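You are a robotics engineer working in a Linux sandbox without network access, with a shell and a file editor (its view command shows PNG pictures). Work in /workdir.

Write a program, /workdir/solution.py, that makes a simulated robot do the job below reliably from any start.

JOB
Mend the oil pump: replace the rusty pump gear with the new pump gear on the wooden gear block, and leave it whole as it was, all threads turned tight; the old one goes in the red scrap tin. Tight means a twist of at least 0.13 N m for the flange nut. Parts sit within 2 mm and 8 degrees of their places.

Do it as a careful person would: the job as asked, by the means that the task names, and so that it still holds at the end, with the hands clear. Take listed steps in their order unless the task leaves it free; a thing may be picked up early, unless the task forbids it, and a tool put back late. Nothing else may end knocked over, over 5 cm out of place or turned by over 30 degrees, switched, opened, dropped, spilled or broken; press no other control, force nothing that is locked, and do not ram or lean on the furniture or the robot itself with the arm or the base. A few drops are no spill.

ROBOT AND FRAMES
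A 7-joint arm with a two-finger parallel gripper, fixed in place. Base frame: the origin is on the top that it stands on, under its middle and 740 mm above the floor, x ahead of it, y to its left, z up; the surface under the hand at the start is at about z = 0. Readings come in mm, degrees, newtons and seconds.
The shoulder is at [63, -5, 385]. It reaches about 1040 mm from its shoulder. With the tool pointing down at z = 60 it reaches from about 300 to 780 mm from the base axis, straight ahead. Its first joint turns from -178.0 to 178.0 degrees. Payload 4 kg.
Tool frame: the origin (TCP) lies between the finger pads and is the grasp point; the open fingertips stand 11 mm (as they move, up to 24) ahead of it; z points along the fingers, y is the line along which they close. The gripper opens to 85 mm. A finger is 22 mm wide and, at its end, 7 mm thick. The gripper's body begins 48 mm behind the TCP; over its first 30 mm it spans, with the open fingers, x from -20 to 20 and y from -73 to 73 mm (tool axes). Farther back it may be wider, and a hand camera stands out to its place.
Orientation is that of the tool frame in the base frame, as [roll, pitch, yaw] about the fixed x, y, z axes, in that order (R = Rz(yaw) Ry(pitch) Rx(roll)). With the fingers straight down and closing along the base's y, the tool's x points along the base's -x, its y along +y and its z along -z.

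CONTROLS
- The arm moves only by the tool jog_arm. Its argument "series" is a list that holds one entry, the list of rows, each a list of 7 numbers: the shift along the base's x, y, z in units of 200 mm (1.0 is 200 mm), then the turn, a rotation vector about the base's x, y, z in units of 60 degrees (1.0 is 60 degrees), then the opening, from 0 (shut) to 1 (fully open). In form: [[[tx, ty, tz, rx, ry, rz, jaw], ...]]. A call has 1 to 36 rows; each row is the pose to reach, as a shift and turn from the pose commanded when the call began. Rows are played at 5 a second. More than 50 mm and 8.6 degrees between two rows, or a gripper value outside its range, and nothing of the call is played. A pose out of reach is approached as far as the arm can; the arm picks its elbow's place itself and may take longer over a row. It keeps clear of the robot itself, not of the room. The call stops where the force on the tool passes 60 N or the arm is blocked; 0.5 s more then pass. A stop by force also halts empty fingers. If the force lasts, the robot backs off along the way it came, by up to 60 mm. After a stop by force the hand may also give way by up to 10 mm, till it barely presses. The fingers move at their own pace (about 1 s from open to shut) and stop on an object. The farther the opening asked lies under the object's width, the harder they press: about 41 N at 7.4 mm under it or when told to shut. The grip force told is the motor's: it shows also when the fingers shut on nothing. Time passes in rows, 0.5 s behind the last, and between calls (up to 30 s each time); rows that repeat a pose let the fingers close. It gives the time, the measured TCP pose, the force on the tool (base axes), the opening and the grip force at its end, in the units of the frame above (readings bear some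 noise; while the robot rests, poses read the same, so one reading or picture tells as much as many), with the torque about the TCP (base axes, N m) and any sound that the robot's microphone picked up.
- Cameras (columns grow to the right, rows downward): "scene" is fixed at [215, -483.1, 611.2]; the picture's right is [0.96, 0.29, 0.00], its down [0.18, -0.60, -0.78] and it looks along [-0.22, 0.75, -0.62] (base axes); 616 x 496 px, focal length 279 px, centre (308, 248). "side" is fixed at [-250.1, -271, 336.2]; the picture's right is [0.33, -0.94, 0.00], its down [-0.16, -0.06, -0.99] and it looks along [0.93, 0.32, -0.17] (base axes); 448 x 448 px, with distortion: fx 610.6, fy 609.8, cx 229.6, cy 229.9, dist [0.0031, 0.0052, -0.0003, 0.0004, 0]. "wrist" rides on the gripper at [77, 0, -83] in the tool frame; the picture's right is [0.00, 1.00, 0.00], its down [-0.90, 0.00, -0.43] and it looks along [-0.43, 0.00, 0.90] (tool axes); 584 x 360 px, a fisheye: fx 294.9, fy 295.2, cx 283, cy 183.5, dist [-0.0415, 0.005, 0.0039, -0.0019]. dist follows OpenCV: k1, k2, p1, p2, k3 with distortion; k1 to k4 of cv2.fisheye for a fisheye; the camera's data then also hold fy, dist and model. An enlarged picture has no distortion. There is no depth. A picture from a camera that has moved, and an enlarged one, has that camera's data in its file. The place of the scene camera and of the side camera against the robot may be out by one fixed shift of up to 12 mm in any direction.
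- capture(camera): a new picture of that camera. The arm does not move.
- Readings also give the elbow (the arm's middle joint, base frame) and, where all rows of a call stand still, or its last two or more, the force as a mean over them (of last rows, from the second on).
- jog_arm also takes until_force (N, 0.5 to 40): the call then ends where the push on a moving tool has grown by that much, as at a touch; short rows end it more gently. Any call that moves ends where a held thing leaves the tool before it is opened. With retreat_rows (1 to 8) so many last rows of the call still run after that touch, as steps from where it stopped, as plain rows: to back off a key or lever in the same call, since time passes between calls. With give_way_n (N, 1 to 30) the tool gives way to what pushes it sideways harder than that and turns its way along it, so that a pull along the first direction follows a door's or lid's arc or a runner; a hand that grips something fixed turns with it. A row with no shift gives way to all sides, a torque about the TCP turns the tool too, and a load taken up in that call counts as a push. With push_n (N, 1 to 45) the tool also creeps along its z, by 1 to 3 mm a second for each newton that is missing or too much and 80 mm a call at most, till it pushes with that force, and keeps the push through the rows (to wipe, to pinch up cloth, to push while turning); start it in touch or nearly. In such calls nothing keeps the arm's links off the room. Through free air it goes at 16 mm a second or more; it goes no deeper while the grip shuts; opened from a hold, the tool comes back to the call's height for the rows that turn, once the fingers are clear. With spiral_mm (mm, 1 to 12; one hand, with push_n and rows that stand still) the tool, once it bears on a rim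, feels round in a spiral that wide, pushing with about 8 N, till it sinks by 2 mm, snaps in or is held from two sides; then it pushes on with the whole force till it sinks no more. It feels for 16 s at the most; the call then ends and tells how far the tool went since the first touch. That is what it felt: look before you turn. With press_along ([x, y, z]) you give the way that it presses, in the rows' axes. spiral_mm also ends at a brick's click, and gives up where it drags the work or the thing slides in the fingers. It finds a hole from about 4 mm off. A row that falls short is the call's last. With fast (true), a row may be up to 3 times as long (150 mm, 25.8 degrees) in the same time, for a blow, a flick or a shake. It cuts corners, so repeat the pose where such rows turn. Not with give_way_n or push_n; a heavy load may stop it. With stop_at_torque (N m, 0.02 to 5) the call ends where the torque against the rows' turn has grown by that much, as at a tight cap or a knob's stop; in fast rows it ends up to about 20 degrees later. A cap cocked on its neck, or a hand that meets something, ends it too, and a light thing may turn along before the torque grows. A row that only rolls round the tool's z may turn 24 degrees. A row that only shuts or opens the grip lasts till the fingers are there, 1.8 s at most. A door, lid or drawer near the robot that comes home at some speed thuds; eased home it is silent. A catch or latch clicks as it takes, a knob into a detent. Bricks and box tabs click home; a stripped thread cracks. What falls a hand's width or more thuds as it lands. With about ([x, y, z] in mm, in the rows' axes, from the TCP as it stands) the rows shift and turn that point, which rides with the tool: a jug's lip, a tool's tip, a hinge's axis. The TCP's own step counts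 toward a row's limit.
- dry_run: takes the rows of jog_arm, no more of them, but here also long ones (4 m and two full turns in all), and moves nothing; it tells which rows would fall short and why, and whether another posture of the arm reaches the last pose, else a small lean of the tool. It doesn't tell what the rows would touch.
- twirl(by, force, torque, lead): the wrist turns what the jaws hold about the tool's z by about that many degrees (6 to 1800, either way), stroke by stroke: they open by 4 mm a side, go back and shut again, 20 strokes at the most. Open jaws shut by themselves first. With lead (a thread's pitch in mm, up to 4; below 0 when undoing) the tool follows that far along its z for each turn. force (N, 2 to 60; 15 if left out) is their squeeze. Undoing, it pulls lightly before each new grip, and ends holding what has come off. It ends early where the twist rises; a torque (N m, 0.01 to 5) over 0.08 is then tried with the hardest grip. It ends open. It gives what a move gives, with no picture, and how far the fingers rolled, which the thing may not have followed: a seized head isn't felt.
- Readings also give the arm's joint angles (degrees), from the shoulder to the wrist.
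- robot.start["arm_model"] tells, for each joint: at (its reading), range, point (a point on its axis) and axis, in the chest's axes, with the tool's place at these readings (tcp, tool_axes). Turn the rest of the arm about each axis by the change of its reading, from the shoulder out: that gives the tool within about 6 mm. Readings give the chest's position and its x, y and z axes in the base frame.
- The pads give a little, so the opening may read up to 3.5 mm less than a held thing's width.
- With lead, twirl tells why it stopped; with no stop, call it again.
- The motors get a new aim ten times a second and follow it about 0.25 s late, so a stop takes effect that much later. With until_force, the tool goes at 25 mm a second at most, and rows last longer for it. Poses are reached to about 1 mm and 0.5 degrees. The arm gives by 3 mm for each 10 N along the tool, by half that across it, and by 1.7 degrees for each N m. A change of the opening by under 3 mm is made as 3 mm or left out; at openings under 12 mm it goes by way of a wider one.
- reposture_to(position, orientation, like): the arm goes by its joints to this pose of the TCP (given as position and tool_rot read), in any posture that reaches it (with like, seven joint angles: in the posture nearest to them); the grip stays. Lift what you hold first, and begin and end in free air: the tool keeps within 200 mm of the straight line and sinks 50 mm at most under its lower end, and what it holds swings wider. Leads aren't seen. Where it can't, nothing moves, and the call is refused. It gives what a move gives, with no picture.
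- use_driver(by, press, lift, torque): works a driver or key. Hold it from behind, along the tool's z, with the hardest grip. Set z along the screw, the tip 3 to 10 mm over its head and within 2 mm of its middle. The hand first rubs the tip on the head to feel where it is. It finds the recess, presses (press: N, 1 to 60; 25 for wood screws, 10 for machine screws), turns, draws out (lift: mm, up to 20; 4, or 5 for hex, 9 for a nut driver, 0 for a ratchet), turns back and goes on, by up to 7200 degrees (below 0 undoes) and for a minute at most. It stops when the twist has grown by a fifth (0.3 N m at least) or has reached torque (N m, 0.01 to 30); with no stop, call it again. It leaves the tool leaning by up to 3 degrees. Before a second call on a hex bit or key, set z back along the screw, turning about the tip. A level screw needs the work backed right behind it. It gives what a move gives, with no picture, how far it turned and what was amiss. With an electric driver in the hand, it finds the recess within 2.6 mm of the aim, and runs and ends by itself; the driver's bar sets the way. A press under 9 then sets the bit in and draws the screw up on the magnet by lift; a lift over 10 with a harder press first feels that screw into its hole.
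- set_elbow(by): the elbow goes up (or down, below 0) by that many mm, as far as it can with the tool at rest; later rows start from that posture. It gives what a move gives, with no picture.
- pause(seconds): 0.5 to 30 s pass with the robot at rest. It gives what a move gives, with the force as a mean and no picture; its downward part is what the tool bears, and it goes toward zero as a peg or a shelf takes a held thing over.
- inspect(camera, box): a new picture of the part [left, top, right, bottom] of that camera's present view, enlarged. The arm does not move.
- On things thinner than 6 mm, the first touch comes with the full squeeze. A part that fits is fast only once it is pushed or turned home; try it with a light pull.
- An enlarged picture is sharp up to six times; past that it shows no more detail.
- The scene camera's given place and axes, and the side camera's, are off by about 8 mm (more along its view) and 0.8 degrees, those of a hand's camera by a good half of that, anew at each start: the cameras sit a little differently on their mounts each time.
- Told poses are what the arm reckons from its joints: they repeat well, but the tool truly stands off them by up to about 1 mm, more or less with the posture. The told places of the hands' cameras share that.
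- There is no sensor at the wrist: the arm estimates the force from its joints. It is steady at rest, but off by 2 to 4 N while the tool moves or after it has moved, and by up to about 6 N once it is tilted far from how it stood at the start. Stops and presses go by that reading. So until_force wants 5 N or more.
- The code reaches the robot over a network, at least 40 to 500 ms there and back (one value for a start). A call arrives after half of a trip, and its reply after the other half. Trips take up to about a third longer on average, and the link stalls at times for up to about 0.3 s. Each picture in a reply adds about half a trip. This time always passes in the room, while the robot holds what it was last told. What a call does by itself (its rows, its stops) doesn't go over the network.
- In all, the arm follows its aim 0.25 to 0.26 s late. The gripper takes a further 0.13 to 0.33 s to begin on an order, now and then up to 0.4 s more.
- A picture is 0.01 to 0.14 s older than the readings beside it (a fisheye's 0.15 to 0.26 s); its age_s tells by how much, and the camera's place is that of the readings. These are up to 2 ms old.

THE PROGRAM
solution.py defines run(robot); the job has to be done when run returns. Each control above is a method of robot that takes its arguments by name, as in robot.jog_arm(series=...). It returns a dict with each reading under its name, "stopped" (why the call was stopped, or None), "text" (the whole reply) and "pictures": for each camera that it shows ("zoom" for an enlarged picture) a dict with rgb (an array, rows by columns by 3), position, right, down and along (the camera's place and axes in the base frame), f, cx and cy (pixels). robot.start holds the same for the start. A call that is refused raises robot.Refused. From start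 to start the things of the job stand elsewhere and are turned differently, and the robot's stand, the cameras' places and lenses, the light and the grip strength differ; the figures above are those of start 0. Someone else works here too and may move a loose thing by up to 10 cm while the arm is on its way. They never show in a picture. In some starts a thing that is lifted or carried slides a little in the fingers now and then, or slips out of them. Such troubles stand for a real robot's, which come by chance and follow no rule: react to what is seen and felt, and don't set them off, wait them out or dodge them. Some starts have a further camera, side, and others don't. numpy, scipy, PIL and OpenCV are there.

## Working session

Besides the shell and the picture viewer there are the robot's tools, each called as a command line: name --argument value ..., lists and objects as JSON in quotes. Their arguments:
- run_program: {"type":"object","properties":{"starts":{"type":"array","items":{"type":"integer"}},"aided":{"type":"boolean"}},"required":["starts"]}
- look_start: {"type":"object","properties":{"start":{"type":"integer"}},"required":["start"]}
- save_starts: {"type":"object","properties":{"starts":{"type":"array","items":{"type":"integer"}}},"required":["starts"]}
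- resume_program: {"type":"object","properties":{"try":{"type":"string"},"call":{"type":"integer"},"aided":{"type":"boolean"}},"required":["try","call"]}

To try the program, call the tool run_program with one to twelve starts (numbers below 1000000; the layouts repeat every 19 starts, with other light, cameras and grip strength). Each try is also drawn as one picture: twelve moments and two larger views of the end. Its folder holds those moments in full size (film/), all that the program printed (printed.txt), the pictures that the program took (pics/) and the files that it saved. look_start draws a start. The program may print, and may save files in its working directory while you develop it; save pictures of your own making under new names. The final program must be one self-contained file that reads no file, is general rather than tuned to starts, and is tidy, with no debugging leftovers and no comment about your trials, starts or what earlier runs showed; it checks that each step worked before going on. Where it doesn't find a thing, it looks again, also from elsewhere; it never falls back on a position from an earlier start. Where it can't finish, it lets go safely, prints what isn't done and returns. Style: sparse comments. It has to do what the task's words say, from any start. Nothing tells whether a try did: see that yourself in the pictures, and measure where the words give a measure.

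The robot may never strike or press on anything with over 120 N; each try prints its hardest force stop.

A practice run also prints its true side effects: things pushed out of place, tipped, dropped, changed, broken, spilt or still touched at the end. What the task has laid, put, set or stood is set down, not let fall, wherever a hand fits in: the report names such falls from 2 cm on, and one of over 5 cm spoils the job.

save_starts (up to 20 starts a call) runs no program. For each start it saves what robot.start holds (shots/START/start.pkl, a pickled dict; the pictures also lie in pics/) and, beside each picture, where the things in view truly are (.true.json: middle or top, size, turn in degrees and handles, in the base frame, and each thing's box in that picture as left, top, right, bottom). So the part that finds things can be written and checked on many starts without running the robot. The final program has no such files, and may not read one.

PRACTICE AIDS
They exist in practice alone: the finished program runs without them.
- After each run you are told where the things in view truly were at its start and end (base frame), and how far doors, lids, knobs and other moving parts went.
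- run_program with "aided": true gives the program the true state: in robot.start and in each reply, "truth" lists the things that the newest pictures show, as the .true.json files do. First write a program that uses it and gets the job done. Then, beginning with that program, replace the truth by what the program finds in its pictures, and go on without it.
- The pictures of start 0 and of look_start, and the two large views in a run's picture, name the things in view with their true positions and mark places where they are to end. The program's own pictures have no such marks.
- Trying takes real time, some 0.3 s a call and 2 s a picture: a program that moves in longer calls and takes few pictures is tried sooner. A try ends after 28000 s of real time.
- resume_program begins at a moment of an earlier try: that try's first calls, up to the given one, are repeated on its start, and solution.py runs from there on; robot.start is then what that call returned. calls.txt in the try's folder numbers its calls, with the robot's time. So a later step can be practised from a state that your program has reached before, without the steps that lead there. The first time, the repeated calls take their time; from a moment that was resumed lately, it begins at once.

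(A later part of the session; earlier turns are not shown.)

```bash
cd /workdir && ls runs/046_start144 && cat runs/046_start144/printed.txt && cat t50.py && cat tt.sh && grep -n -i twirl runs/046_start144/calls.txt | head -50
```

```text
calls.txt
film
film.png
pics
printed.txt
solution.py
The flange nut slipped from the fingers.
The flange nut slipped from the fingers.
The pump is mended.
import glob,re,sys
for d in sorted(sum([glob.glob('runs/%s_start*/trace.txt'%p) for p in sys.argv[1:]],[])):
    o=[];cur=None
    for l in open(d):
        if 'do_up_nut flange' in l: cur=[]; o.append(cur)
        m=re.search(r'read_nut True P\(\S+ \S+ (\S+) y(\S+) l',l)
        if m and cur is not None: cur.append((float(m.group(1)),float(m.group(2))))
    print(d[5:-10],[(round(c[0][0]-c[-1][0],1),round((c[0][1]-c[-1][1]+15)%60-15)) for c in o if len(c)>1])
#!/bin/bash
# tt.sh run first_call [last_call]
awk -v a=${2:-0} -v b=${3:-99999} '($1+0>=a && $1+0<=b) || $1 !~ /^[0-9]+$/' runs/$1/trace.txt | grep -v -E "${X:-^$}" | sed -E -e 's/^([0-9]+) [0-9]+ /\1 /' -e 's/\.0\b//g' -e 's/ method//' -e 's/, / /g' -e 's/ +$//' -e 's/ jog_arm//' -e 's/  +/  /g' -e 's/ F \[[^]]*\]//' -e 's/ w ([0-9]+\.[0-9])0/ w\1/' -e "s/\[\('the tool went since the first touch'/went/" | cut -c1-${W:-200}
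493:493 938.0 s twirl
543:543 1079.8 s twirl
```

View /workdir/runs/046_start144/film.png

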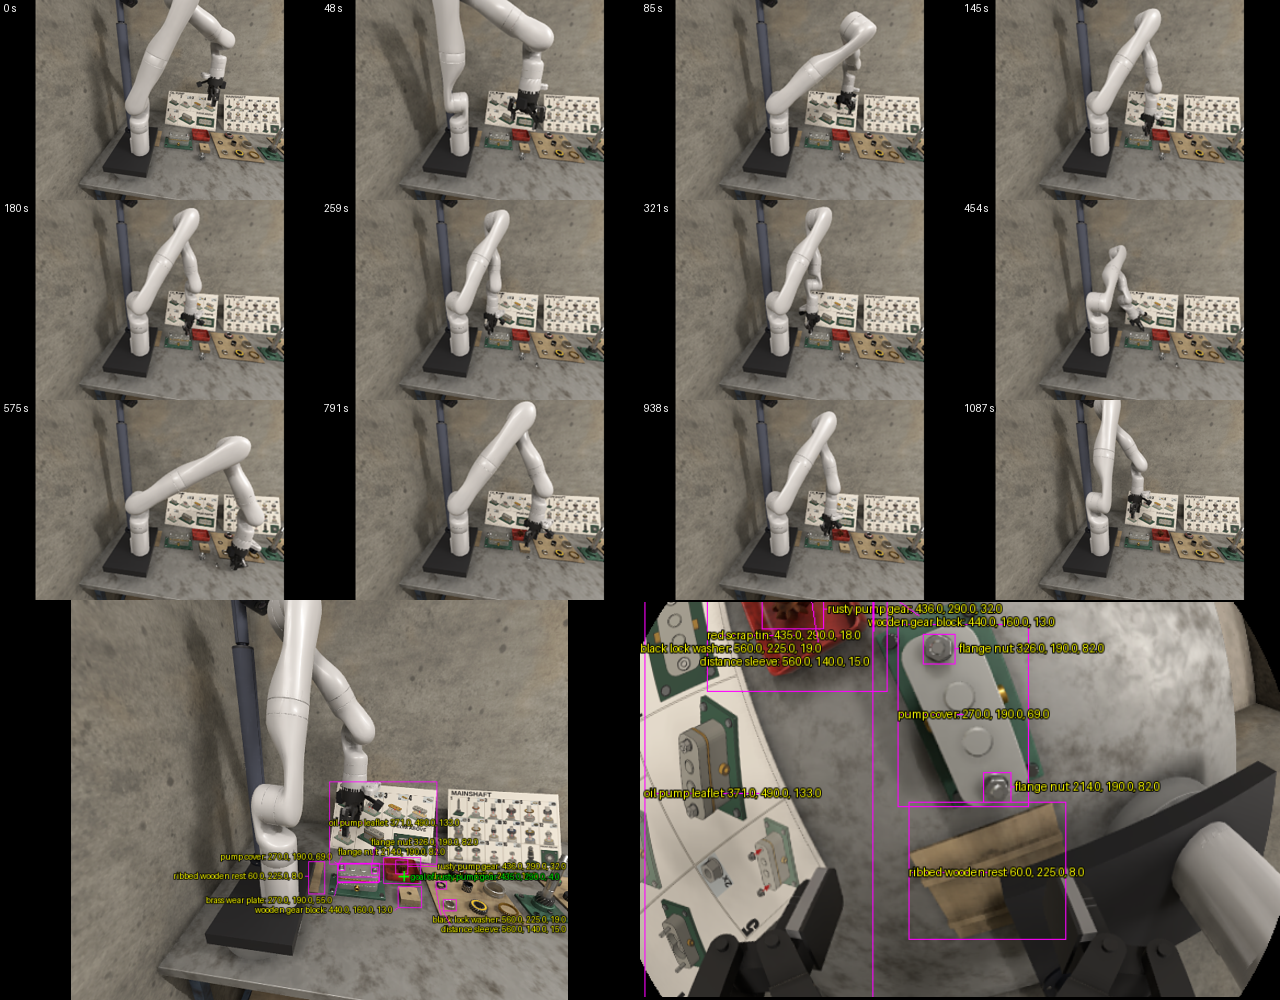

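```bash
cd /workdir && sed -n '440,548p' runs/046_start144/calls.txt | awk '{printf "%s | ", $0} NR%6==0{print ""}' | cut -c1-260; echo; grep -n "def do_up_nut" -A110 solution.py
```

```text
440 781.4 s inspect | 441 781.9 s inspect | 442 782.2 s inspect | 443 782.7 s inspect | 444 790.7 s jog_arm | 445 791.0 s inspect | 
446 794.9 s jog_arm | 447 795.1 s inspect | 448 796.0 s dry_run | 449 799.0 s jog_arm | 450 799.2 s inspect | 451 800.7 s jog_arm | 
452 802.4 s jog_arm | 453 804.0 s jog_arm | 454 807.8 s jog_arm | 455 808.0 s inspect | 456 809.5 s jog_arm | 457 811.1 s jog_arm | 
458 812.7 s jog_arm | 459 814.1 s jog_arm | 460 815.8 s jog_arm | 461 816.0 s inspect | 462 820.2 s jog_arm | 463 821.8 s jog_arm | 
464 823.4 s jog_arm | 465 826.1 s jog_arm | 466 829.9 s jog_arm | 467 831.2 s jog_arm | 468 834.4 s jog_arm | 469 837.9 s jog_arm | 
470 839.3 s jog_arm | 471 842.0 s jog_arm | 472 845.5 s jog_arm | 473 846.9 s jog_arm | 474 849.6 s jog_arm | 475 853.4 s jog_arm | 
476 855.0 s jog_arm | 477 857.7 s jog_arm | 478 861.2 s jog_arm | 479 862.8 s jog_arm | 480 865.5 s jog_arm | 481 869.0 s jog_arm | 
482 870.6 s jog_arm | 483 873.3 s jog_arm | 484 876.8 s jog_arm | 485 878.4 s jog_arm | 486 881.8 s jog_arm | 487 886.5 s jog_arm | 
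488 888.1 s jog_arm | 489 891.0 s jog_arm | 490 894.6 s jog_arm | 491 896.2 s jog_arm | 492 899.0 s jog_arm | 493 938.0 s twirl | 
494 939.4 s jog_arm | 495 940.8 s jog_arm | 496 942.5 s jog_arm | 497 942.7 s inspect | 498 943.3 s dry_run | 499 947.9 s jog_arm | 
500 948.1 s inspect | 501 949.6 s jog_arm | 502 951.3 s jog_arm | 503 952.9 s jog_arm | 504 956.3 s jog_arm | 505 956.6 s inspect | 
506 958.1 s jog_arm | 507 959.7 s jog_arm | 508 961.4 s jog_arm | 509 962.8 s jog_arm | 510 964.7 s jog_arm | 511 964.9 s inspect | 
512 967.7 s jog_arm | 513 969.4 s jog_arm | 514 970.9 s jog_arm | 515 973.3 s jog_arm | 516 976.6 s jog_arm | 517 978.1 s jog_arm | 
518 980.5 s jog_arm | 519 983.6 s jog_arm | 520 985.2 s jog_arm | 521 987.5 s jog_arm | 522 990.7 s jog_arm | 523 992.1 s jog_arm | 
524 994.4 s jog_arm | 525 997.6 s jog_arm | 526 999.1 s jog_arm | 527 1001.5 s jog_arm | 528 1005.1 s jog_arm | 529 1006.7 s jog_arm | 
530 1009.4 s jog_arm | 531 1012.6 s jog_arm | 532 1014.1 s jog_arm | 533 1016.5 s jog_arm | 534 1020.1 s jog_arm | 535 1021.5 s jog_arm | 
536 1024.3 s jog_arm | 537 1027.4 s jog_arm | 538 1029.0 s jog_arm | 539 1031.3 s jog_arm | 540 1034.5 s jog_arm | 541 1036.0 s jog_arm | 
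542 1039.2 s jog_arm | 543 1079.8 s twirl | 544 1081.3 s jog_arm | 545 1082.6 s jog_arm | 546 1084.5 s jog_arm | 547 1084.7 s inspect | 
548 1086.7 s jog_arm | 

1675:    def do_up_nut(self, nut):
1676-        arm = self.arm
1677-        self.hand.transfer(nut, self.start_nut)
1678-        tight, twist = False, TWIST
1679-        for _ in range(10):
1680-            if not self.read_nut(nut) or nut.pose.p[2] > NUT_Z + THREAD + 3:
1681-                nut.sure = False
1682-                self.hand.transfer(nut, self.start_nut)
1683-                continue
1684-            height = nut.pose.p[2] - NUT_Z
1685-            if tight and height < 3.5:
1686-                nut.pose = Pose(nut.seat.p, nut.pose.R)
1687-                return
1688-            self.spin_nut(nut, -1, max(0, round(2 * min(height, THREAD) / PITCH) - 2))
1689-            # Weak fingers slip round the nut before they reach the full twist.
1690-            twist = max(min(twist, arm.squeeze * NUT_LEVER), LEAST_TWIST)
1691-            reply = arm.read(arm.robot.twirl(by=1080, lead=PITCH, torque=twist, force=20), reset=True)
1692-            arm.jaw, tight, twist = arm.width, "rose to the torque" in reply["text"], twist - 0.04
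1693-            self.hand.let_go(NUT_OPENING)
1694-        raise Trouble("a nut would not tighten")
1695-
1696-    def read_gears(self):
1697-        """The poses of the gears in the open pump, each with how well it is seen and how brown it is."""
1698-        bench = self.bench
1699-        bench.hover(bench.pump.p, LOW + 5, wrap(bench.pump.yaw - self.arm.bearing(bench.pump.p), 180))
1700-        view = self.eye.look(bench.pump.p + 55 * UP, 55)
1701-        found = []
1702-        for x in (GEAR_X, -GEAR_X):
1703-            seat = self.seat(x, GEAR_Z)
1704-            pose = search([view], gear_face_shape(), tipped([0], range(0, 36, 3)), patch(seat.p, 1.5, 0.5))[0][1]
1705-            pose = fit([view], gear_face_shape(), pose, (1, 1, 0.2, 0.2, 0.2, 5), reach=1)
1706-            face = pose.at(np.vstack([np.c_[circle(r), np.full(40, z)] for r, z in ((9.5, 10), (3, 28))]))
1707-            r, _, b = np.median(view.sample(view.colours(), view.project(face)), axis=0)
1708-            found.append((Pose(seat.p, spin(pose.yaw)), agreement([view], gear_face_shape(), pose), r - b))
1709-        return found
1710-
1711-    def lift_out_rusty_gear(self):
1712-        (good, _, grey), (rusty, _, brown) = sorted(self.read_gears(), key=lambda item: item[2])
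1713-        if brown - grey < 0.25:
1714-            raise Trouble("neither gear looks rusty")
1715-        self.good = Gear("sound gear", self.new.shape, good, good)
1716-        self.rusty = Gear("rusty gear", self.new.shape, rusty, rusty, grey=False)
1717-        self.new.seat = rusty
1718-        self.bench.parts += [self.good, self.rusty]
1719-        for _ in range(3):
1720-            try:
1721-                self.hand.transfer(self.rusty, self.scrap)
1722-            except Trouble:
1723-                if self.hand.part or not self.in_tin(self.rusty):
1724-                    raise
1725-            if self.in_tin(self.rusty):
1726-                return
1727-            self.bench.find_tin(self.bench.tin.pose.p)
1728-        raise Trouble("the rusty gear could not be set into the tin")
1729-
1730-    def in_tin(self, gear):
1731-        return (np.abs(self.bench.tin.pose.inv.at(gear.pose.p)) < (50, 40, 35)).all()
1732-
1733-    def scrap(self, gear):
1734-        bench, hand = self.bench, self.hand
1735-        yaw = (self.arm.aim @ hand.held).yaw + self.arm.bearing(bench.tin.pose.p) - self.arm.bearing(self.arm.aim.p)
1736-        hand.carry(Pose(bench.tin.pose.p + (CARRY + 28) * UP, spin(yaw)))
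1737-        if not (bench.see_tin(bench.tin.pose.p) and hand.set_down(Pose(bench.tin.pose.p + 32 * UP, spin(yaw)))):
1738-            hand.park(gear)
1739-
1740-    def mesh(self, gear):
1741-        hand, pump = self.hand, self.bench.pump
1742-        along = self.arm.bearing(gear.seat.p) + wrap(pump.yaw - self.arm.bearing(gear.seat.p), 180)
1743-        offset = (Pose(np.zeros(3), down(along)) @ hand.held).yaw
1744-        yaw = offset + wrap(2 * pump.yaw + 18 - self.good.pose.yaw - offset, 36)
1745-        hand.insert(Pose(gear.seat.p, spin(yaw)), 44, 2)
1746-        gear.pose = Pose(gear.seat.p, spin(yaw))
1747-        hand.let_go()
1748-
1749-    def fit_new_gear(self):
1750-        for _ in range(3):
1751-            self.hand.transfer(self.new, self.mesh)
1752-            if all(score > 0.3 for _, score, _ in self.read_gears()):
1753-                return
1754-            self.new.sure = False
1755-        raise Trouble("the new gear does not sit in the pump")
1756-
1757-    def lay_on(self, lid):
1758-        hand, seat = self.hand, lid.seat
1759-        if abs(self.arm.roll(seat @ hand.held.inv)) > 120:
1760-            seat = Pose(seat.p, seat.R @ spin(180))
1761-        hand.insert(seat, CARRY - 2 - lid.bottom(seat), 1.5)
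1762-        lid.pose = seat
1763-        hand.let_go()
1764-
1765-    def fit_lid(self, lid):
1766-        for _ in range(3):
1767-            self.hand.transfer(lid, self.lay_on)
1768-            lid.sure = False
1769-            if self.bench.examine(lid, lid.pose) and norm(lid.pose.p - lid.seat.p) < 2.2 and lean(lid.pose.axis) < 2:
1770-                return
1771-        raise Trouble(f"the {lid.name} does not sit on the pump")
1772-
1773-    def steps(self):
1774-        return [("finding the pump", self.look_round),
1775-                ("taking off the first nut", lambda: self.undo_nut(self.nuts[0])),
1776-                ("taking off the second nut", lambda: self.undo_nut(self.nuts[1])),
1777-                ("taking off the cover", lambda: self.hand.transfer(self.cover, self.hand.park)),
1778-                ("taking off the wear plate", lambda: self.hand.transfer(self.plate, self.hand.park)),
1779-                ("scrapping the rusty gear", self.lift_out_rusty_gear),
1780-                ("fitting the new gear", self.fit_new_gear),
1781-                ("fitting the wear plate", lambda: self.fit_lid(self.plate)),
1782-                ("fitting the cover", lambda: self.fit_lid(self.cover)),
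1783-                ("tightening the first nut", lambda: self.do_up_nut(self.nuts[0])),
1784-                ("tightening the second nut", lambda: self.do_up_nut(self.nuts[1]))]
1785-
```

```bash
cd /workdir && ls runs/046_start144/pics | tail -40
```

```text
477_zoom.json
477_zoom.png
478_zoom.json
478_zoom.png
480_zoom.json
480_zoom.png
481_zoom.json
481_zoom.png
482_zoom.json
482_zoom.png
483_zoom.json
483_zoom.png
485_zoom.json
485_zoom.png
486_zoom.json
486_zoom.png
487_zoom.json
487_zoom.png
488_zoom.json
488_zoom.png
491_zoom.json
491_zoom.png
493_zoom.json
493_zoom.png
496_zoom.json
496_zoom.png
501_zoom.json
501_zoom.png
507_zoom.json
507_zoom.png
546_zoom.json
546_zoom.png
549_zoom.json
549_zoom.png
554_zoom.json
554_zoom.png
560_zoom.json
560_zoom.png
598_zoom.json
598_zoom.png
```

run_program --starts '[147,148,149,150,151,152,153,154]' --aided false

```text
start 147: the program ran to its end; ended at 735 s after 319 calls; force stops 0; side effects: none; picture: runs/047_start147/film.png
truly, at the start (base frame, mm): pump gear middle [635.0, -333.0, 28.0], turned 73.0 degrees; brass wear plate middle [630.0, -240.0, 55.0], turned 180.0 degrees; pump cover middle [630.0, -240.0, 69.0], turned -180.0 degrees; flange nut middle [686.0, -240.0, 82.0], turned -180.0 degrees; flange nut middle [574.0, -240.0, 82.0], turned -180.0 degrees; scrap top [480.0, -357.0, 4.0], turned -179.0 degrees; red-ringed gear middle [255.0, -360.0, 22.0], turned -158.0 degrees; black lock washer middle [340.0, -275.0, 19.0], turned -37.0 degrees; red scrap tin middle [480.0, -357.0, 18.0], turned -179.0 degrees; needle bearing middle [255.0, -275.0, 22.0], turned -169.0 degrees; oil pump leaflet middle [572.0, -544.0, 133.0], turned -178.0 degrees; left gear board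 middle [255.0, -275.0, 9.0], turned -180.0 degrees; mainshaft nut middle [170.0, -360.0, 16.0], turned 180.0 degrees; distance sleeve middle [340.0, -190.0, 15.0], turned -70.0 degrees; wooden gear block middle [460.0, -210.0, 13.0], turned -180.0 degrees; grooved shift sleeve middle [170.0, -275.0, 21.0], turned -125.0 degrees
truly, at the end (base frame, mm): pump gear middle [612.0, -240.0, 42.0], turned 125.0 degrees; brass wear plate middle [630.0, -240.0, 55.0], turned 180.0 degrees; pump cover middle [630.0, -240.0, 69.0], turned -180.0 degrees; flange nut middle [686.0, -240.0, 82.0], turned -32.0 degrees; flange nut middle [574.0, -240.0, 82.0], turned -31.0 degrees; rusty pump gear middle [481.0, -357.0, 32.0], turned -179.0 degrees; scrap top [480.0, -358.0, 4.0], turned -179.0 degrees; wooden gear block middle [460.0, -210.0, 13.0], turned -180.0 degrees; red scrap tin middle [480.0, -358.0, 18.0], turned -179.0 degrees; black lock washer middle [340.0, -275.0, 19.0], turned -37.0 degrees; distance sleeve middle [340.0, -190.0, 15.0], turned -70.0 degrees; oil pump leaflet middle [572.0, -544.0, 133.0], turned -178.0 degrees; ribbed wooden rest middle [840.0, -275.0, 8.0], turned -180.0 degrees; needle bearing middle [255.0, -275.0, 22.0], turned -169.0 degrees; yellow-ringed gear middle [255.0, -190.0, 18.0], turned -81.0 degrees; left gear board middle [255.0, -275.0, 9.0], turned -180.0 degrees
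The pump is mended.

start 148: the program ran to its end; ended at 787 s after 333 calls; force stops 0; side effects: none; picture: runs/047_start148/film.png
truly, at the start (base frame, mm): pump gear middle [122.0, 363.0, 22.0], turned -128.0 degrees; brass wear plate middle [240.0, 530.0, 55.0], turned -90.0 degrees; pump cover middle [240.0, 530.0, 69.0], turned -90.0 degrees; flange nut middle [240.0, 586.0, 82.0], turned -90.0 degrees; flange nut middle [240.0, 474.0, 82.0], turned -90.0 degrees; scrap top [322.0, 364.0, 4.0], turned -84.0 degrees; wooden gear block middle [216.0, 375.0, 13.0], turned -97.0 degrees; distance sleeve middle [190.0, 240.0, 15.0], turned 20.0 degrees; red scrap tin middle [322.0, 364.0, 18.0], turned -84.0 degrees; black lock washer middle [275.0, 240.0, 19.0], turned 53.0 degrees; yellow-ringed gear middle [190.0, 155.0, 18.0], turned 9.0 degrees; needle bearing middle [275.0, 155.0, 22.0], turned -79.0 degrees
truly, at the end (base frame, mm): pump gear middle [240.0, 512.0, 42.0], turned 71.0 degrees; brass wear plate middle [240.0, 530.0, 55.0], turned -90.0 degrees; pump cover middle [240.0, 530.0, 69.0], turned -90.0 degrees; flange nut middle [240.0, 586.0, 82.0], turned 65.0 degrees; flange nut middle [240.0, 474.0, 82.0], turned 61.0 degrees; rusty pump gear middle [323.0, 363.0, 32.0], turned -89.0 degrees; scrap top [322.0, 364.0, 4.0], turned -84.0 degrees; wooden gear block middle [216.0, 375.0, 13.0], turned -97.0 degrees; red scrap tin middle [322.0, 364.0, 18.0], turned -84.0 degrees; black lock washer middle [275.0, 240.0, 19.0], turned 53.0 degrees; distance sleeve middle [190.0, 240.0, 15.0], turned 20.0 degrees; ribbed wooden rest middle [275.0, 740.0, 8.0], turned -90.0 degrees; oil pump leaflet middle [549.0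, 609.0, 133.0], turned -96.0 degrees; needle bearing middle [275.0, 155.0, 22.0], turned -79.0 degrees; yellow-ringed gear middle [190.0, 155.0, 18.0], turned 9.0 degrees; left gear board middle [275.0, 155.0, 9.0], turned -90.0 degrees
The pump is mended.

start 149: the program ran to its end; ended at 1137 s after 659 calls; force stops 0; side effects: none; picture: runs/047_start149/film.png
truly, at the start (base frame, mm): pump gear middle [512.0, 380.0, 28.0], turned -155.0 degrees; brass wear plate middle [615.0, 276.0, 55.0], turned -135.0 degrees; pump cover middle [615.0, 276.0, 69.0], turned -135.0 degrees; flange nut middle [655.0, 315.0, 82.0], turned -135.0 degrees; flange nut middle [576.0, 236.0, 82.0], turned -135.0 degrees; scrap top [596.0, 83.0, 4.0], turned -171.0 degrees
truly, at the end (base frame, mm): pump gear middle [603.0, 263.0, 42.0], turned 26.0 degrees; brass wear plate middle [616.0, 276.0, 55.0], turned -135.0 degrees; pump cover middle [616.0, 276.0, 69.0], turned -135.0 degrees; flange nut middle [655.0, 315.0, 82.0], turned 20.0 degrees; flange nut middle [576.0, 236.0, 82.0], turned 18.0 degrees; rusty pump gear middle [598.0, 82.0, 32.0], turned -134.0 degrees; scrap top [596.0, 83.0, 4.0], turned -171.0 degrees; wooden gear block middle [474.0, 177.0, 13.0], turned -135.0 degrees; red scrap tin middle [596.0, 83.0, 18.0], turned -171.0 degrees; black lock washer middle [435.0, 46.0, 19.0], turned 8.0 degrees; distance sleeve middle [375.0, 106.0, 15.0], turned -25.0 degrees; ribbed wooden rest middle [788.0, 400.0, 8.0], turned -135.0 degrees; oil pump leaflet middle [903.0, 100.0, 133.0], turned -134.0 degrees; needle bearing middle [375.0, -14.0, 22.0], turned -124.0 degrees; yellow-ringed gear middle [315.0, 46.0, 18.0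], turned -36.0 degrees; left gear board middle [375.0, -14.0, 9.0], turned -135.0 degrees
The new gear slipped from the fingers.
The new gear slipped from the fingers.
The new gear slipped from the fingers.
The new gear slipped from the fingers.
The pump is mended.

start 150: the program ran to its end; ended at 995 s after 386 calls; force stops 0; side effects: none; picture: runs/047_start150/film.png
truly, at the start (base frame, mm): pump gear middle [372.0, 85.0, 28.0], turned 130.0 degrees; brass wear plate middle [270.0, 240.0, 55.0], turned 0.0 degrees; pump cover middle [270.0, 240.0, 69.0], turned 0.0 degrees; flange nut middle [214.0, 240.0, 82.0], turned 0.0 degrees; flange nut middle [326.0, 240.0, 82.0], turned 0.0 degrees; scrap top [414.0, 343.0, 4.0], turned -13.0 degrees; distance sleeve middle [560.0, 190.0, 15.0], turned 110.0 degrees; yellow-ringed gear middle [645.0, 190.0, 18.0], turned 99.0 degrees; wooden gear block middle [440.0, 210.0, 13.0], turned 0.0 degrees; black lock washer middle [560.0, 275.0, 19.0], turned 143.0 degrees; needle bearing middle [645.0, 275.0, 22.0], turned 11.0 degrees; brass synchro ring middle [730.0, 190.0, 20.0], turned 33.0 degrees; left gear board middle [645.0, 275.0, 9.0], turned 0.0 degrees; grooved shift sleeve middle [730.0, 275.0, 21.0], turned 55.0 degrees; red scrap tin middle [414.0, 343.0, 18.0], turned -13.0 degrees; red-ringed gear middle [645.0, 360.0, 22.0], turned 22.0 degrees
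truly, at the end (base frame, mm): pump gear middle [288.0, 239.0, 42.0], turned 127.0 degrees; brass wear plate middle [271.0, 240.0, 55.0], turned 0.0 degrees; pump cover middle [270.0, 240.0, 69.0], turned 0.0 degrees; flange nut middle [214.0, 240.0, 82.0], turned 153.0 degrees; flange nut middle [326.0, 240.0, 82.0], turned 179.0 degrees; rusty pump gear middle [415.0, 342.0, 32.0], turned 16.0 degrees; scrap top [414.0, 343.0, 4.0], turned -13.0 degrees; ribbed wooden rest middle [60.0, 275.0, 8.0], turned 0.0 degrees; red scrap tin middle [414.0, 343.0, 18.0], turned -13.0 degrees; wooden gear block middle [440.0, 210.0, 13.0], turned 0.0 degrees; oil pump leaflet middle [280.0, 542.0, 133.0], turned -4.0 degrees; black lock washer middle [560.0, 275.0, 19.0], turned 143.0 degrees; distance sleeve middle [560.0, 190.0, 15.0], turned 110.0 degrees
The pump cover slipped from the fingers.
The pump is mended.

start 151: the program ran to its end; ended at 792 s after 362 calls; force stops 0; side effects: none; picture: runs/047_start151/film.png
truly, at the start (base frame, mm): pump gear middle [297.0, 55.0, 28.0], turned 136.0 degrees; brass wear plate middle [270.0, 190.0, 55.0], turned 0.0 degrees; pump cover middle [270.0, 190.0, 69.0], turned 0.0 degrees; flange nut middle [214.0, 190.0, 82.0], turned 0.0 degrees; flange nut middle [326.0, 190.0, 82.0], turned 0.0 degrees; scrap top [435.0, 290.0, 4.0], turned 0.0 degrees; oil pump leaflet middle [238.0, 458.0, 133.0], turned 1.0 degrees; red scrap tin middle [435.0, 290.0, 18.0], turned 0.0 degrees; black lock washer middle [560.0, 225.0, 19.0], turned 143.0 degrees; wooden gear block middle [440.0, 160.0, 13.0], turned 0.0 degrees; red-ringed gear middle [645.0, 310.0, 22.0], turned 22.0 degrees; needle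 bearing middle [645.0, 225.0, 22.0], turned 11.0 degrees; distance sleeve middle [560.0, 140.0, 15.0], turned 110.0 degrees; left gear board middle [645.0, 225.0, 9.0], turned 0.0 degrees; yellow-ringed gear middle [645.0, 140.0, 18.0], turned 99.0 degrees; mainshaft nut middle [730.0, 310.0, 16.0], turned 0.0 degrees
truly, at the end (base frame, mm): pump gear middle [288.0, 190.0, 42.0], turned 127.0 degrees; brass wear plate middle [270.0, 190.0, 55.0], turned 0.0 degrees; pump cover middle [270.0, 190.0, 69.0], turned 0.0 degrees; flange nut middle [214.0, 190.0, 82.0], turned 150.0 degrees; flange nut middle [326.0, 190.0, 82.0], turned 159.0 degrees; rusty pump gear middle [433.0, 289.0, 32.0], turned 16.0 degrees; scrap top [435.0, 290.0, 4.0], turned 0.0 degrees; oil pump leaflet middle [238.0, 458.0, 133.0], turned 1.0 degrees; ribbed wooden rest middle [60.0, 225.0, 8.0], turned 0.0 degrees; wooden gear block middle [440.0, 160.0, 13.0], turned 0.0 degrees; red scrap tin middle [435.0, 290.0, 18.0], turned 0.0 degrees; black lock washer middle [560.0, 225.0, 19.0], turned 143.0 degrees; distance sleeve middle [560.0, 140.0, 15.0], turned 110.0 degrees
The flange nut slipped from the fingers.
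The pump is mended.

start 152: the program ran to its end; ended at 1006 s after 488 calls; force stops 0; side effects: none; picture: runs/047_start152/film.png
truly, at the start (base frame, mm): pump gear middle [325.0, 103.0, 28.0], turned 9.0 degrees; brass wear plate middle [474.0, 134.0, 55.0], turned -135.0 degrees; pump cover middle [474.0, 134.0, 69.0], turned -135.0 degrees; flange nut middle [513.0, 174.0, 82.0], turned -135.0 degrees; flange nut middle [434.0, 95.0, 82.0], turned -135.0 degrees; scrap top [512.0, 3.0, 4.0], turned -141.0 degrees; red scrap tin middle [512.0, 3.0, 18.0], turned -141.0 degrees; oil pump leaflet middle [617.0, -171.0, 133.0], turned -136.0 degrees; wooden gear block middle [332.0, 35.0, 13.0], turned -135.0 degrees; black lock washer middle [293.0, -95.0, 19.0], turned 8.0 degrees; ribbed wooden rest middle [647.0, 258.0, 8.0], turned -135.0 degrees; distance sleeve middle [233.0, -35.0, 15.0], turned -25.0 degrees; needle bearing middle [233.0, -156.0, 22.0], turned -124.0 degrees; red-ringed gear middle [293.0, -216.0, 22.0], turned -113.0 degrees
truly, at the end (base frame, mm): pump gear middle [461.0, 121.0, 42.0], turned 169.0 degrees; brass wear plate middle [474.0, 134.0, 55.0], turned -135.0 degrees; pump cover middle [473.0, 134.0, 69.0], turned -135.0 degrees; flange nut middle [513.0, 174.0, 82.0], turned 10.0 degrees; flange nut middle [434.0, 95.0, 82.0], turned 49.0 degrees; rusty pump gear middle [513.0, 2.0, 32.0], turned -134.0 degrees; scrap top [512.0, 3.0, 4.0], turned -141.0 degrees; wooden gear block middle [332.0, 35.0, 13.0], turned -135.0 degrees; red scrap tin middle [512.0, 3.0, 18.0], turned -141.0 degrees; black lock washer middle [293.0, -95.0, 19.0], turned 8.0 degrees; distance sleeve middle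 [233.0, -35.0, 15.0], turned -25.0 degrees; oil pump leaflet middle [617.0, -171.0, 133.0], turned -136.0 degrees; ribbed wooden rest middle [647.0, 258.0, 8.0], turned -135.0 degrees; needle bearing middle [233.0, -156.0, 22.0], turned -124.0 degrees; yellow-ringed gear middle [173.0, -95.0, 18.0], turned -36.0 degrees; left gear board middle [233.0, -156.0, 9.0], turned -135.0 degrees
The pump cover slipped from the fingers.
The flange nut slipped from the fingers.
The pump is mended.

start 153: the program ran to its end; ended at 907 s after 396 calls; force stops 0; side effects: none; picture: runs/047_start153/film.png
truly, at the start (base frame, mm): pump gear middle [128.0, 494.0, 28.0], turned 63.0 degrees; brass wear plate middle [240.0, 630.0, 55.0], turned -90.0 degrees; pump cover middle [240.0, 630.0, 69.0], turned -90.0 degrees; flange nut middle [240.0, 686.0, 82.0], turned -90.0 degrees; flange nut middle [240.0, 574.0, 82.0], turned -90.0 degrees; scrap top [348.0, 471.0, 4.0], turned -91.0 degrees
truly, at the end (base frame, mm): pump gear middle [239.0, 612.0, 42.0], turned -144.0 degrees; brass wear plate middle [240.0, 630.0, 55.0], turned -90.0 degrees; pump cover middle [240.0, 630.0, 69.0], turned -90.0 degrees; flange nut middle [240.0, 686.0, 82.0], turned 56.0 degrees; flange nut middle [240.0, 574.0, 82.0], turned 86.0 degrees; rusty pump gear middle [348.0, 471.0, 32.0], turned -90.0 degrees; scrap top [348.0, 471.0, 4.0], turned -91.0 degrees; wooden gear block middle [210.0, 460.0, 13.0], turned -90.0 degrees; red scrap tin middle [348.0, 471.0, 18.0], turned -91.0 degrees; oil pump leaflet middle [523.0, 584.0, 133.0], turned -90.0 degrees; black lock washer middle [275.0, 340.0, 19.0], turned 53.0 degrees; distance sleeve middle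 [190.0, 340.0, 15.0], turned 20.0 degrees; ribbed wooden rest middle [275.0, 840.0, 8.0], turned -90.0 degrees; needle bearing middle [275.0, 255.0, 22.0], turned -79.0 degrees; yellow-ringed gear middle [190.0, 255.0, 18.0], turned 9.0 degrees; left gear board middle [275.0, 255.0, 9.0], turned -90.0 degrees
The rusty gear slipped from the fingers.
The pump is mended.

start 154: the program ran to its end; ended at 786 s after 354 calls; force stops 0; side effects: none; picture: runs/047_start154/film.png
truly, at the start (base frame, mm): pump gear middle [428.0, 302.0, 28.0], turned -159.0 degrees; brass wear plate middle [615.0, 276.0, 55.0], turned -135.0 degrees; pump cover middle [615.0, 276.0, 69.0], turned -135.0 degrees; flange nut middle [655.0, 315.0, 82.0], turned -135.0 degrees; flange nut middle [576.0, 236.0, 82.0], turned -135.0 degrees; scrap top [557.0, 104.0, 4.0], turned 40.0 degrees
truly, at the end (base frame, mm): pump gear middle [603.0, 263.0, 42.0], turned -153.0 degrees; brass wear plate middle [615.0, 276.0, 55.0], turned -135.0 degrees; pump cover middle [615.0, 276.0, 69.0], turned -135.0 degrees; flange nut middle [655.0, 315.0, 82.0], turned 17.0 degrees; flange nut middle [576.0, 236.0, 82.0], turned 14.0 degrees; rusty pump gear middle [557.0, 103.0, 32.0], turned -132.0 degrees; scrap top [557.0, 104.0, 4.0], turned 40.0 degrees; wooden gear block middle [474.0, 177.0, 13.0], turned -135.0 degrees; red scrap tin middle [557.0, 104.0, 18.0], turned 40.0 degrees; black lock washer middle [435.0, 46.0, 19.0], turned 8.0 degrees; distance sleeve middle [375.0, 106.0, 15.0], turned -25.0 degrees; oil pump leaflet middle [871.0, 124.0, 133.0], turned -146.0 degrees; ribbed wooden rest middle [788.0, 400.0, 8.0], turned -135.0 degrees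; needle bearing middle [375.0, -14.0, 22.0], turned -124.0 degrees; yellow-ringed gear middle [315.0, 46.0, 18.0], turned -36.0 degrees; left gear board middle [375.0, -14.0, 9.0], turned -135.0 degrees
The pump is mended.
```

```bash
cd /workdir && mkdir -p bak/13 && cp solution.py p?_*.py bak/13/ && md5sum solution.py runs/047_start150/solution.py; grep -n -E "^(TWIST|LEAST_TWIST|NUT_|PITCH|THREAD|CARRY|LOW)" solution.py; grep -n "def read_nut" -A78 solution.py; for s in 046_start144 047_start150 047_start152 047_start153; do echo $s; grep twirl runs/$s/calls.txt; tail -1 runs/$s/calls.txt; done
```

```text
f5e3b402d30aef3a5bf51d695365514c  solution.py
f5e3b402d30aef3a5bf51d695365514c  runs/047_start150/solution.py
442:PITCH = 1.5
1269:CARRY = STUD_TOP + 8
1585:THREAD = 9.0
1586:TWIST, LEAST_TWIST = 0.3, 0.19
1587:NUT_LEVER = 0.011
1588:NUT_OPENING = 30.0
1610:    def read_nut(self, nut):
1611-        """See how high a nut sits on its stud and how it is turned; False if it is not there."""
1612-        roll = np.clip(self.arm.roll(self.arm.aim), -100, 100)
1613-        for roll in (roll, wrap(roll + 80, 240), wrap(roll + 160, 240)):
1614-            self.bench.hover(nut.seat.p, LOW + 5, roll)
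1615-            view = self.eye.look(nut.seat.p + 10 * UP, 24)
1616-            places = stack(patch(nut.seat.p, 1.2, 0.6), range(0, 18))
1617-            pose = search([view], nut.shape, tipped([0], range(0, 60, 10)), places)[0][1]
1618-            pose = fit([view], nut.shape, pose, (1, 1, 1, 0.1, 0.1, 10), reach=1.5)
1619-            # The height is where the line of sight passes the stud.
1620-            ray = pose.p - view.camera.p
1621-            z = pose.p[2] + ray[2] * (flat(nut.seat.p - pose.p) @ ray) / (flat(ray) @ ray)
1622-            nut.pose, nut.sure = Pose(flat(nut.seat.p, z), spin(pose.yaw)), agreement([view], nut.shape, pose) > 0.35
1623-            if nut.sure:
1624-                break
1625-        return nut.sure
1626-
1627-    def spin_nut(self, nut, sense, strokes):
1628-        """Half turns that follow the thread (sense 1 undoes); they end early at a twist, and with the jaws shut."""
1629-        arm = self.arm
1630-        grip = min(nut.grips(), key=lambda grip: abs(arm.roll(nut.pose @ grip.tool) + 90 * sense))
1631-        start = nut.pose @ grip.tool
1632-        if norm(arm.aim.p - start.p) > 5:
1633-            arm.travel(start.shifted(22 * UP), LOW, NUT_OPENING)
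1634-            if not arm.feel(start):
1635-                raise Trouble("the fingers did not get round the nut")
1636-        for stroke in range(strokes):
1637-            sweep = [Pose(start.p, spin(sense * angle) @ start.R) for angle in np.linspace(0, 180, 9)]
1638-            if stroke or norm(rotvec(arm.aim.R @ start.R.T)) > 20:
1639-                arm.play([arm.aim] + [Pose(arm.aim.p, pose.R) for pose in sweep[-2::-1]] + [start], NUT_OPENING)
1640-            arm.grip(0)
1641-            if abs(arm.width - nut.width) > 5:
1642-                raise Trouble("the fingers did not close on the nut")
1643-            if not arm.play(sweep[1:], **({"stop_at_torque": TWIST + 0.1} if sense < 0 else {})):
1644-                break
1645-            start = start.shifted(sense * PITCH / 2 * UP)
1646-            nut.pose = nut.pose.shifted(sense * PITCH / 2 * UP)
1647-        return (Pose(np.zeros(3), spin(180)) @ grip.tool).inv
1648-
1649-    def undo_nut(self, nut):
1650-        arm, hand = self.arm, self.hand
1651-        if not self.read_nut(nut):
1652-            raise Trouble("a nut was not seen on its stud")
1653-        nut.pose = Pose(nut.seat.p, nut.pose.R)
1654-        for strokes in (13, 2, 2, 3):
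1655-            hand.held = self.spin_nut(nut, 1, strokes)
1656-            hand.part, arm.held_width, top = nut, arm.width, arm.aim
1657-            try:
1658-                if arm.feel(top.shifted(7 * UP), 8):
1659-                    break
1660-                arm.fly([top])
1661-            except Slipped:
1662-                hand.lose(nut)
1663-                break
1664-            hand.part = arm.held_width = None
1665-        else:
1666-            raise Trouble("a nut would not come off")
1667-        hand.transfer(nut, hand.park)
1668-
1669-    def start_nut(self, nut):
1670-        hand = self.hand
1671-        yaw = (self.arm.aim @ hand.held).yaw + self.arm.bearing(nut.seat.p) - self.arm.bearing(self.arm.aim.p)
1672-        hand.insert(Pose(nut.seat.p + THREAD * UP, spin(yaw)), 12, 3)
1673-        hand.let_go(NUT_OPENING)
1674-
1675-    def do_up_nut(self, nut):
1676-        arm = self.arm
1677-        self.hand.transfer(nut, self.start_nut)
1678-        tight, twist = False, TWIST
1679-        for _ in range(10):
1680-            if not self.read_nut(nut) or nut.pose.p[2] > NUT_Z + THREAD + 3:
1681-                nut.sure = False
1682-                self.hand.transfer(nut, self.start_nut)
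1683-                continue
1684-            height = nut.pose.p[2] - NUT_Z
1685-            if tight and height < 3.5:
1686-                nut.pose = Pose(nut.seat.p, nut.pose.R)
1687-                return
1688-            self.spin_nut(nut, -1, max(0, round(2 * min(height, THREAD) / PITCH) - 2))
046_start144
493 938.0 s twirl
543 1079.8 s twirl
548 1086.7 s jog_arm
047_start150
331 832.7 s twirl
381 987.5 s twirl
386 995.2 s jog_arm
047_start152
433 845.1 s twirl
483 999.0 s twirl
488 1005.6 s jog_arm
047_start153
334 737.3 s twirl
391 900.9 s twirl
396 906.5 s jog_arm
```

```bash
cd /workdir && grep -n "^class Arm" -A175 solution.py; grep -n "^def down" -A5 solution.py
```

```text
718:class Arm:
719-    """Turns absolute poses into the robot's rows, which count from the commanded pose (aim)."""
720-
721-    def __init__(self, robot):
722-        self.robot = robot
723-        self.hub = flat(robot.start["arm_model"]["point"][0])
724-        self.shoulder = flat(self.hub, robot.start["chest position"][2] + robot.start["arm_model"]["point"][1][2])
725-        self.held_width, self.squeeze = None, 0.0
726-        self.read(robot.start, reset=True)
727-        self.jaw = OPEN
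728-
729-    def read(self, reply, reset=False):
730-        self.reply, self.width = reply, reply["width"]
731-        self.pose = Pose(np.array(reply["position"], float),
732-                         Rotation.from_euler("xyz", reply["tool_rot"], degrees=True).as_matrix())
733-        if reset:
734-            self.aim = self.pose
735-        if self.held_width and ("left the tool" in (reply["stopped"] or "") or self.width < 0.6 * self.held_width):
736-            self.held_width = None
737-            raise Slipped
738-        return reply
739-
740-    def rows(self, poses, jaws):
741-        return [[[float(v) for v in (*(pose.p - self.aim.p) / 200, *rotvec(pose.R @ self.aim.R.T) / 60, jaw / OPEN)]
742-                 for pose, jaw in zip(poses, jaws)]]
743-
744-    def play(self, poses, jaw=None, **guards):
745-        """Run through poses; False if the call was stopped or fell short."""
746-        jaws = np.broadcast_to(self.jaw if jaw is None else jaw, len(poses))
747-        for i in range(0, len(poses), 36):
748-            reply = self.robot.jog_arm(series=self.rows(poses[i:i + 36], jaws[i:i + 36]), **guards)
749-            self.aim, self.jaw = poses[i:i + 36][-1], jaws[i:i + 36][-1]
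750-            ended = bool(reply["stopped"]) or "out of reach" in reply["text"]
751-            self.read(reply, reset=ended)
752-            if ended:
753-                return False
754-        return True
755-
756-    def fly(self, poses, jaw=None):
757-        """Run through poses in free air, and keep the aim in step with the readings; False if it fell short."""
758-        jaws = np.broadcast_to(self.jaw if jaw is None else jaw, len(poses))
759-        way = [self.aim] + poses
760-        arrived = self.play(poses + poses[-1:], np.r_[jaws, jaws[-1]])
761-        if self.reply["stopped"]:
762-            back = way[:max(1, np.argmin([apart(pose, self.pose) for pose in way]))][::-1]
763-            self.play(between(self.aim, back[0]) + back)
764-            raise Blocked("the arm was stopped on its way")
765-        share = 1.0 if norm(self.pose.p - self.aim.p) > 3 else 0.3
766-        self.aim = Pose(self.aim.p + share * (self.pose.p - self.aim.p),
767-                        turn(share * rotvec(self.pose.R @ self.aim.R.T)) @ self.aim.R)
768-        return arrived
769-
770-    def feel(self, goal, force=7):
771-        """Go straight to goal; False if something was touched first."""
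772-        return self.play(between(self.aim, goal, 15), until_force=force)
773-
774-    def spiral(self):
775-        """Feel round for the hole under what the tool bears on."""
776-        still = self.rows([self.aim] * 2, [self.jaw] * 2)
777-        self.read(self.robot.jog_arm(series=still, push_n=8, spiral_mm=3), reset=True)
778-
779-    def grip(self, width):
780-        self.held_width = None
781-        self.play([self.aim], width)
782-        self.squeeze = max(self.squeeze, self.reply["grasp_force"])
783-
784-    def bearing(self, point):
785-        return heading(point - self.hub)
786-
787-    def radius(self, point):
788-        return norm(point[..., :2] - self.hub[:2])
789-
790-    def stretch(self, point):
791-        """How far a point lies from the middle of the arm's reach, inwards or outwards."""
792-        return np.abs(self.radius(point) - MID_REACH)
793-
794-    def within_reach(self, point):
795-        far = np.interp(point[2], (140, 220, 330), (725, 700, 650))
796-        return self.hub + np.clip(self.radius(point), 285, far) * unit(self.bearing(point)) + point[2] * UP
797-
798-    def roll(self, pose):
799-        """About where the last joint stands at a pose."""
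800-        return wrap(tilt_and_yaw(pose.R)[1] - self.bearing(pose.p))
801-
802-    def at_ease(self, pose):
803-        """Whether the elbow and the wrist keep off their stops at a pose."""
804-        line = pose.p - WRIST * pose.axis - self.shoulder
805-        span = norm(line)
806-        if not 241 + lean(-pose.axis) / 2 < span < UPPER_ARM + FOREARM - 5:
807-            return False
808-        along, across = (span ** 2 + FOREARM ** 2 - UPPER_ARM ** 2) / (2 * span), line * line[2] / span ** 2 - UP
809-        forearm = along * line / span + np.sqrt(FOREARM ** 2 - along ** 2) * across / norm(across)
810-        return forearm @ pose.axis > FOREARM * unit(108)[0]
811-
812-    def reaches(self, *poses):
813-        return "would fall short" not in self.robot.dry_run(series=self.rows(poses, [self.jaw] * len(poses)))
814-
815-    def arc(self, start, goal):
816-        """Poses round the arm's foot that never wind the wrist past its stop."""
817-        joint = self.reply["joint angles"][6]
818-        ends = np.array([[self.bearing(end.p), self.radius(end.p), end.p[2], self.roll(end), *tilt_and_yaw(end.R)[0]]
819-                         for end in (start, goal)])
820-        ends[0, 3] = joint + wrap(ends[0, 3] - joint)
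821-        span = ends[1] - ends[0]
822-        length = norm([np.radians(span[0]) * ends[:, 1].max(), span[1], span[2]])
823-        count = int(np.ceil(max(1, length / 38, (abs(span[0] + span[3]) + norm(span[4:])) / 8)))
824-        return [Pose(self.hub + radius * unit(bearing) + z * UP, turn(tilt) @ down(bearing + roll))
825-                for bearing, radius, z, roll, *tilt in np.linspace(*ends, count + 1)[1:]]
826-
827-    def travel(self, goal, level, jaw=None, rise=38):
828-        """Up to level, across, and down to goal."""
829-        for _ in range(4):
830-            start, end = (Pose(flat(pose.p, max(level, pose.p[2])), pose.R) for pose in (self.aim, goal))
831-            if level > 200:
832-                start = Pose(self.within_reach(start.p), start.R)
833-            lift = between(self.aim, start, rise) if start.p[2] > self.aim.p[2] + 0.5 else []
834-            path = self.arc(start, end) + (between(end, goal) if end.p[2] > goal.p[2] else [])
835-            if self.fly(lift + path, [self.jaw] * len(lift) + [self.jaw if jaw is None else jaw] * len(path)):
836-                return
837-            if apart(self.pose, goal) < 6:
838-                return
839-            self.ease()
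840-        raise OutOfReach("the arm does not reach where it has to go")
841-
842-    def ease(self):
843-        """A small step away from the stops: up, more upright and towards the middle of the reach."""
844-        tilt, yaw = tilt_and_yaw(self.aim.R)
845-        step = 10 * UP + 5 * np.sign(MID_REACH - self.radius(self.aim.p)) * unit(self.bearing(self.aim.p))
846-        self.fly(between(self.aim, Pose(self.aim.p + step, turn(0.8 * tilt) @ down(yaw))))
847-
848-    def unwind(self, bearing):
849-        """Go back to the plain posture, at that bearing, if the wrist has flipped; True if it had."""
850-        if max(abs(self.reply["joint angles"][i]) for i in (2, 4)) < 92:
851-            return False
852-        level = max(180, self.aim.p[2])
853-        try:
854-            self.travel(Pose(self.hub + 285 * unit(bearing) + 180 * UP, down(bearing)), level, OPEN)
855-        except Blocked:
856-            if self.pose.p[2] < 175:
857-                raise
858-        with suppress(self.robot.Refused):
859-            self.read(self.robot.reposture_to(position=self.reply["position"], orientation=self.reply["tool_rot"],
860-                                              like=[bearing, 22, 0, 134, 0, 25, 0]), reset=True)
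861-        return True
862-
863-
864-class Eye:
865-    """The hand camera, hung on the tool pose that the arm tells."""
866-
867-    def __init__(self, arm):
868-        self.arm = arm
869-        self.wide = View(arm.robot.start["pictures"]["wrist"])
870-        self.seat = arm.pose.inv @ self.wide.camera
871-        self.mount = Pose(self.wide.camera.R.T @ (self.wide.camera.p - arm.pose.p), EYE)
872-
873-    def view(self, reply, name):
874-        return View(reply["pictures"][name], self.mount, self.arm.pose, self.arm.width)
875-
876-    def capture(self):
877-        return self.view(self.arm.robot.capture(camera="wrist"), "wrist")
878-
879-    def zoom(self, centre, half):
880-        size = np.array(self.wide.rgb.shape[1::-1])
881-        low = np.clip(centre - half, 0, np.maximum(size - 2 * half, 0))
882-        box = [int(v) for v in (*low, *np.minimum(low + 2 * half, size))]
883-        return self.view(self.arm.robot.inspect(camera="wrist", box=box), "zoom")
884-
885-    def look(self, point, radius):
886-        """An enlarged view of a ball of that radius."""
887-        self.wide.camera = Pose(self.arm.pose.p, self.arm.pose.R @ self.seat.R) @ self.mount
888-        half = self.wide.lens["f"] * np.arctan(radius / norm(point - self.wide.camera.p))
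889-        return self.zoom(self.wide.project(point), max(half, 49))
890-
891-    def tiles(self):
892-        size = np.array(self.wide.rgb.shape[1::-1])
893-        return [self.zoom(size / 2 + shift, 100) for shift in grid((-92, 92), (-80, 80))]
59:def down(yaw):
60-    """Tool axes with the fingers straight down and the camera on the side of yaw."""
61-    return np.column_stack([unit(yaw), unit(yaw - 90), -UP])
62-
63-
64-def blurred(image, sigma):
```

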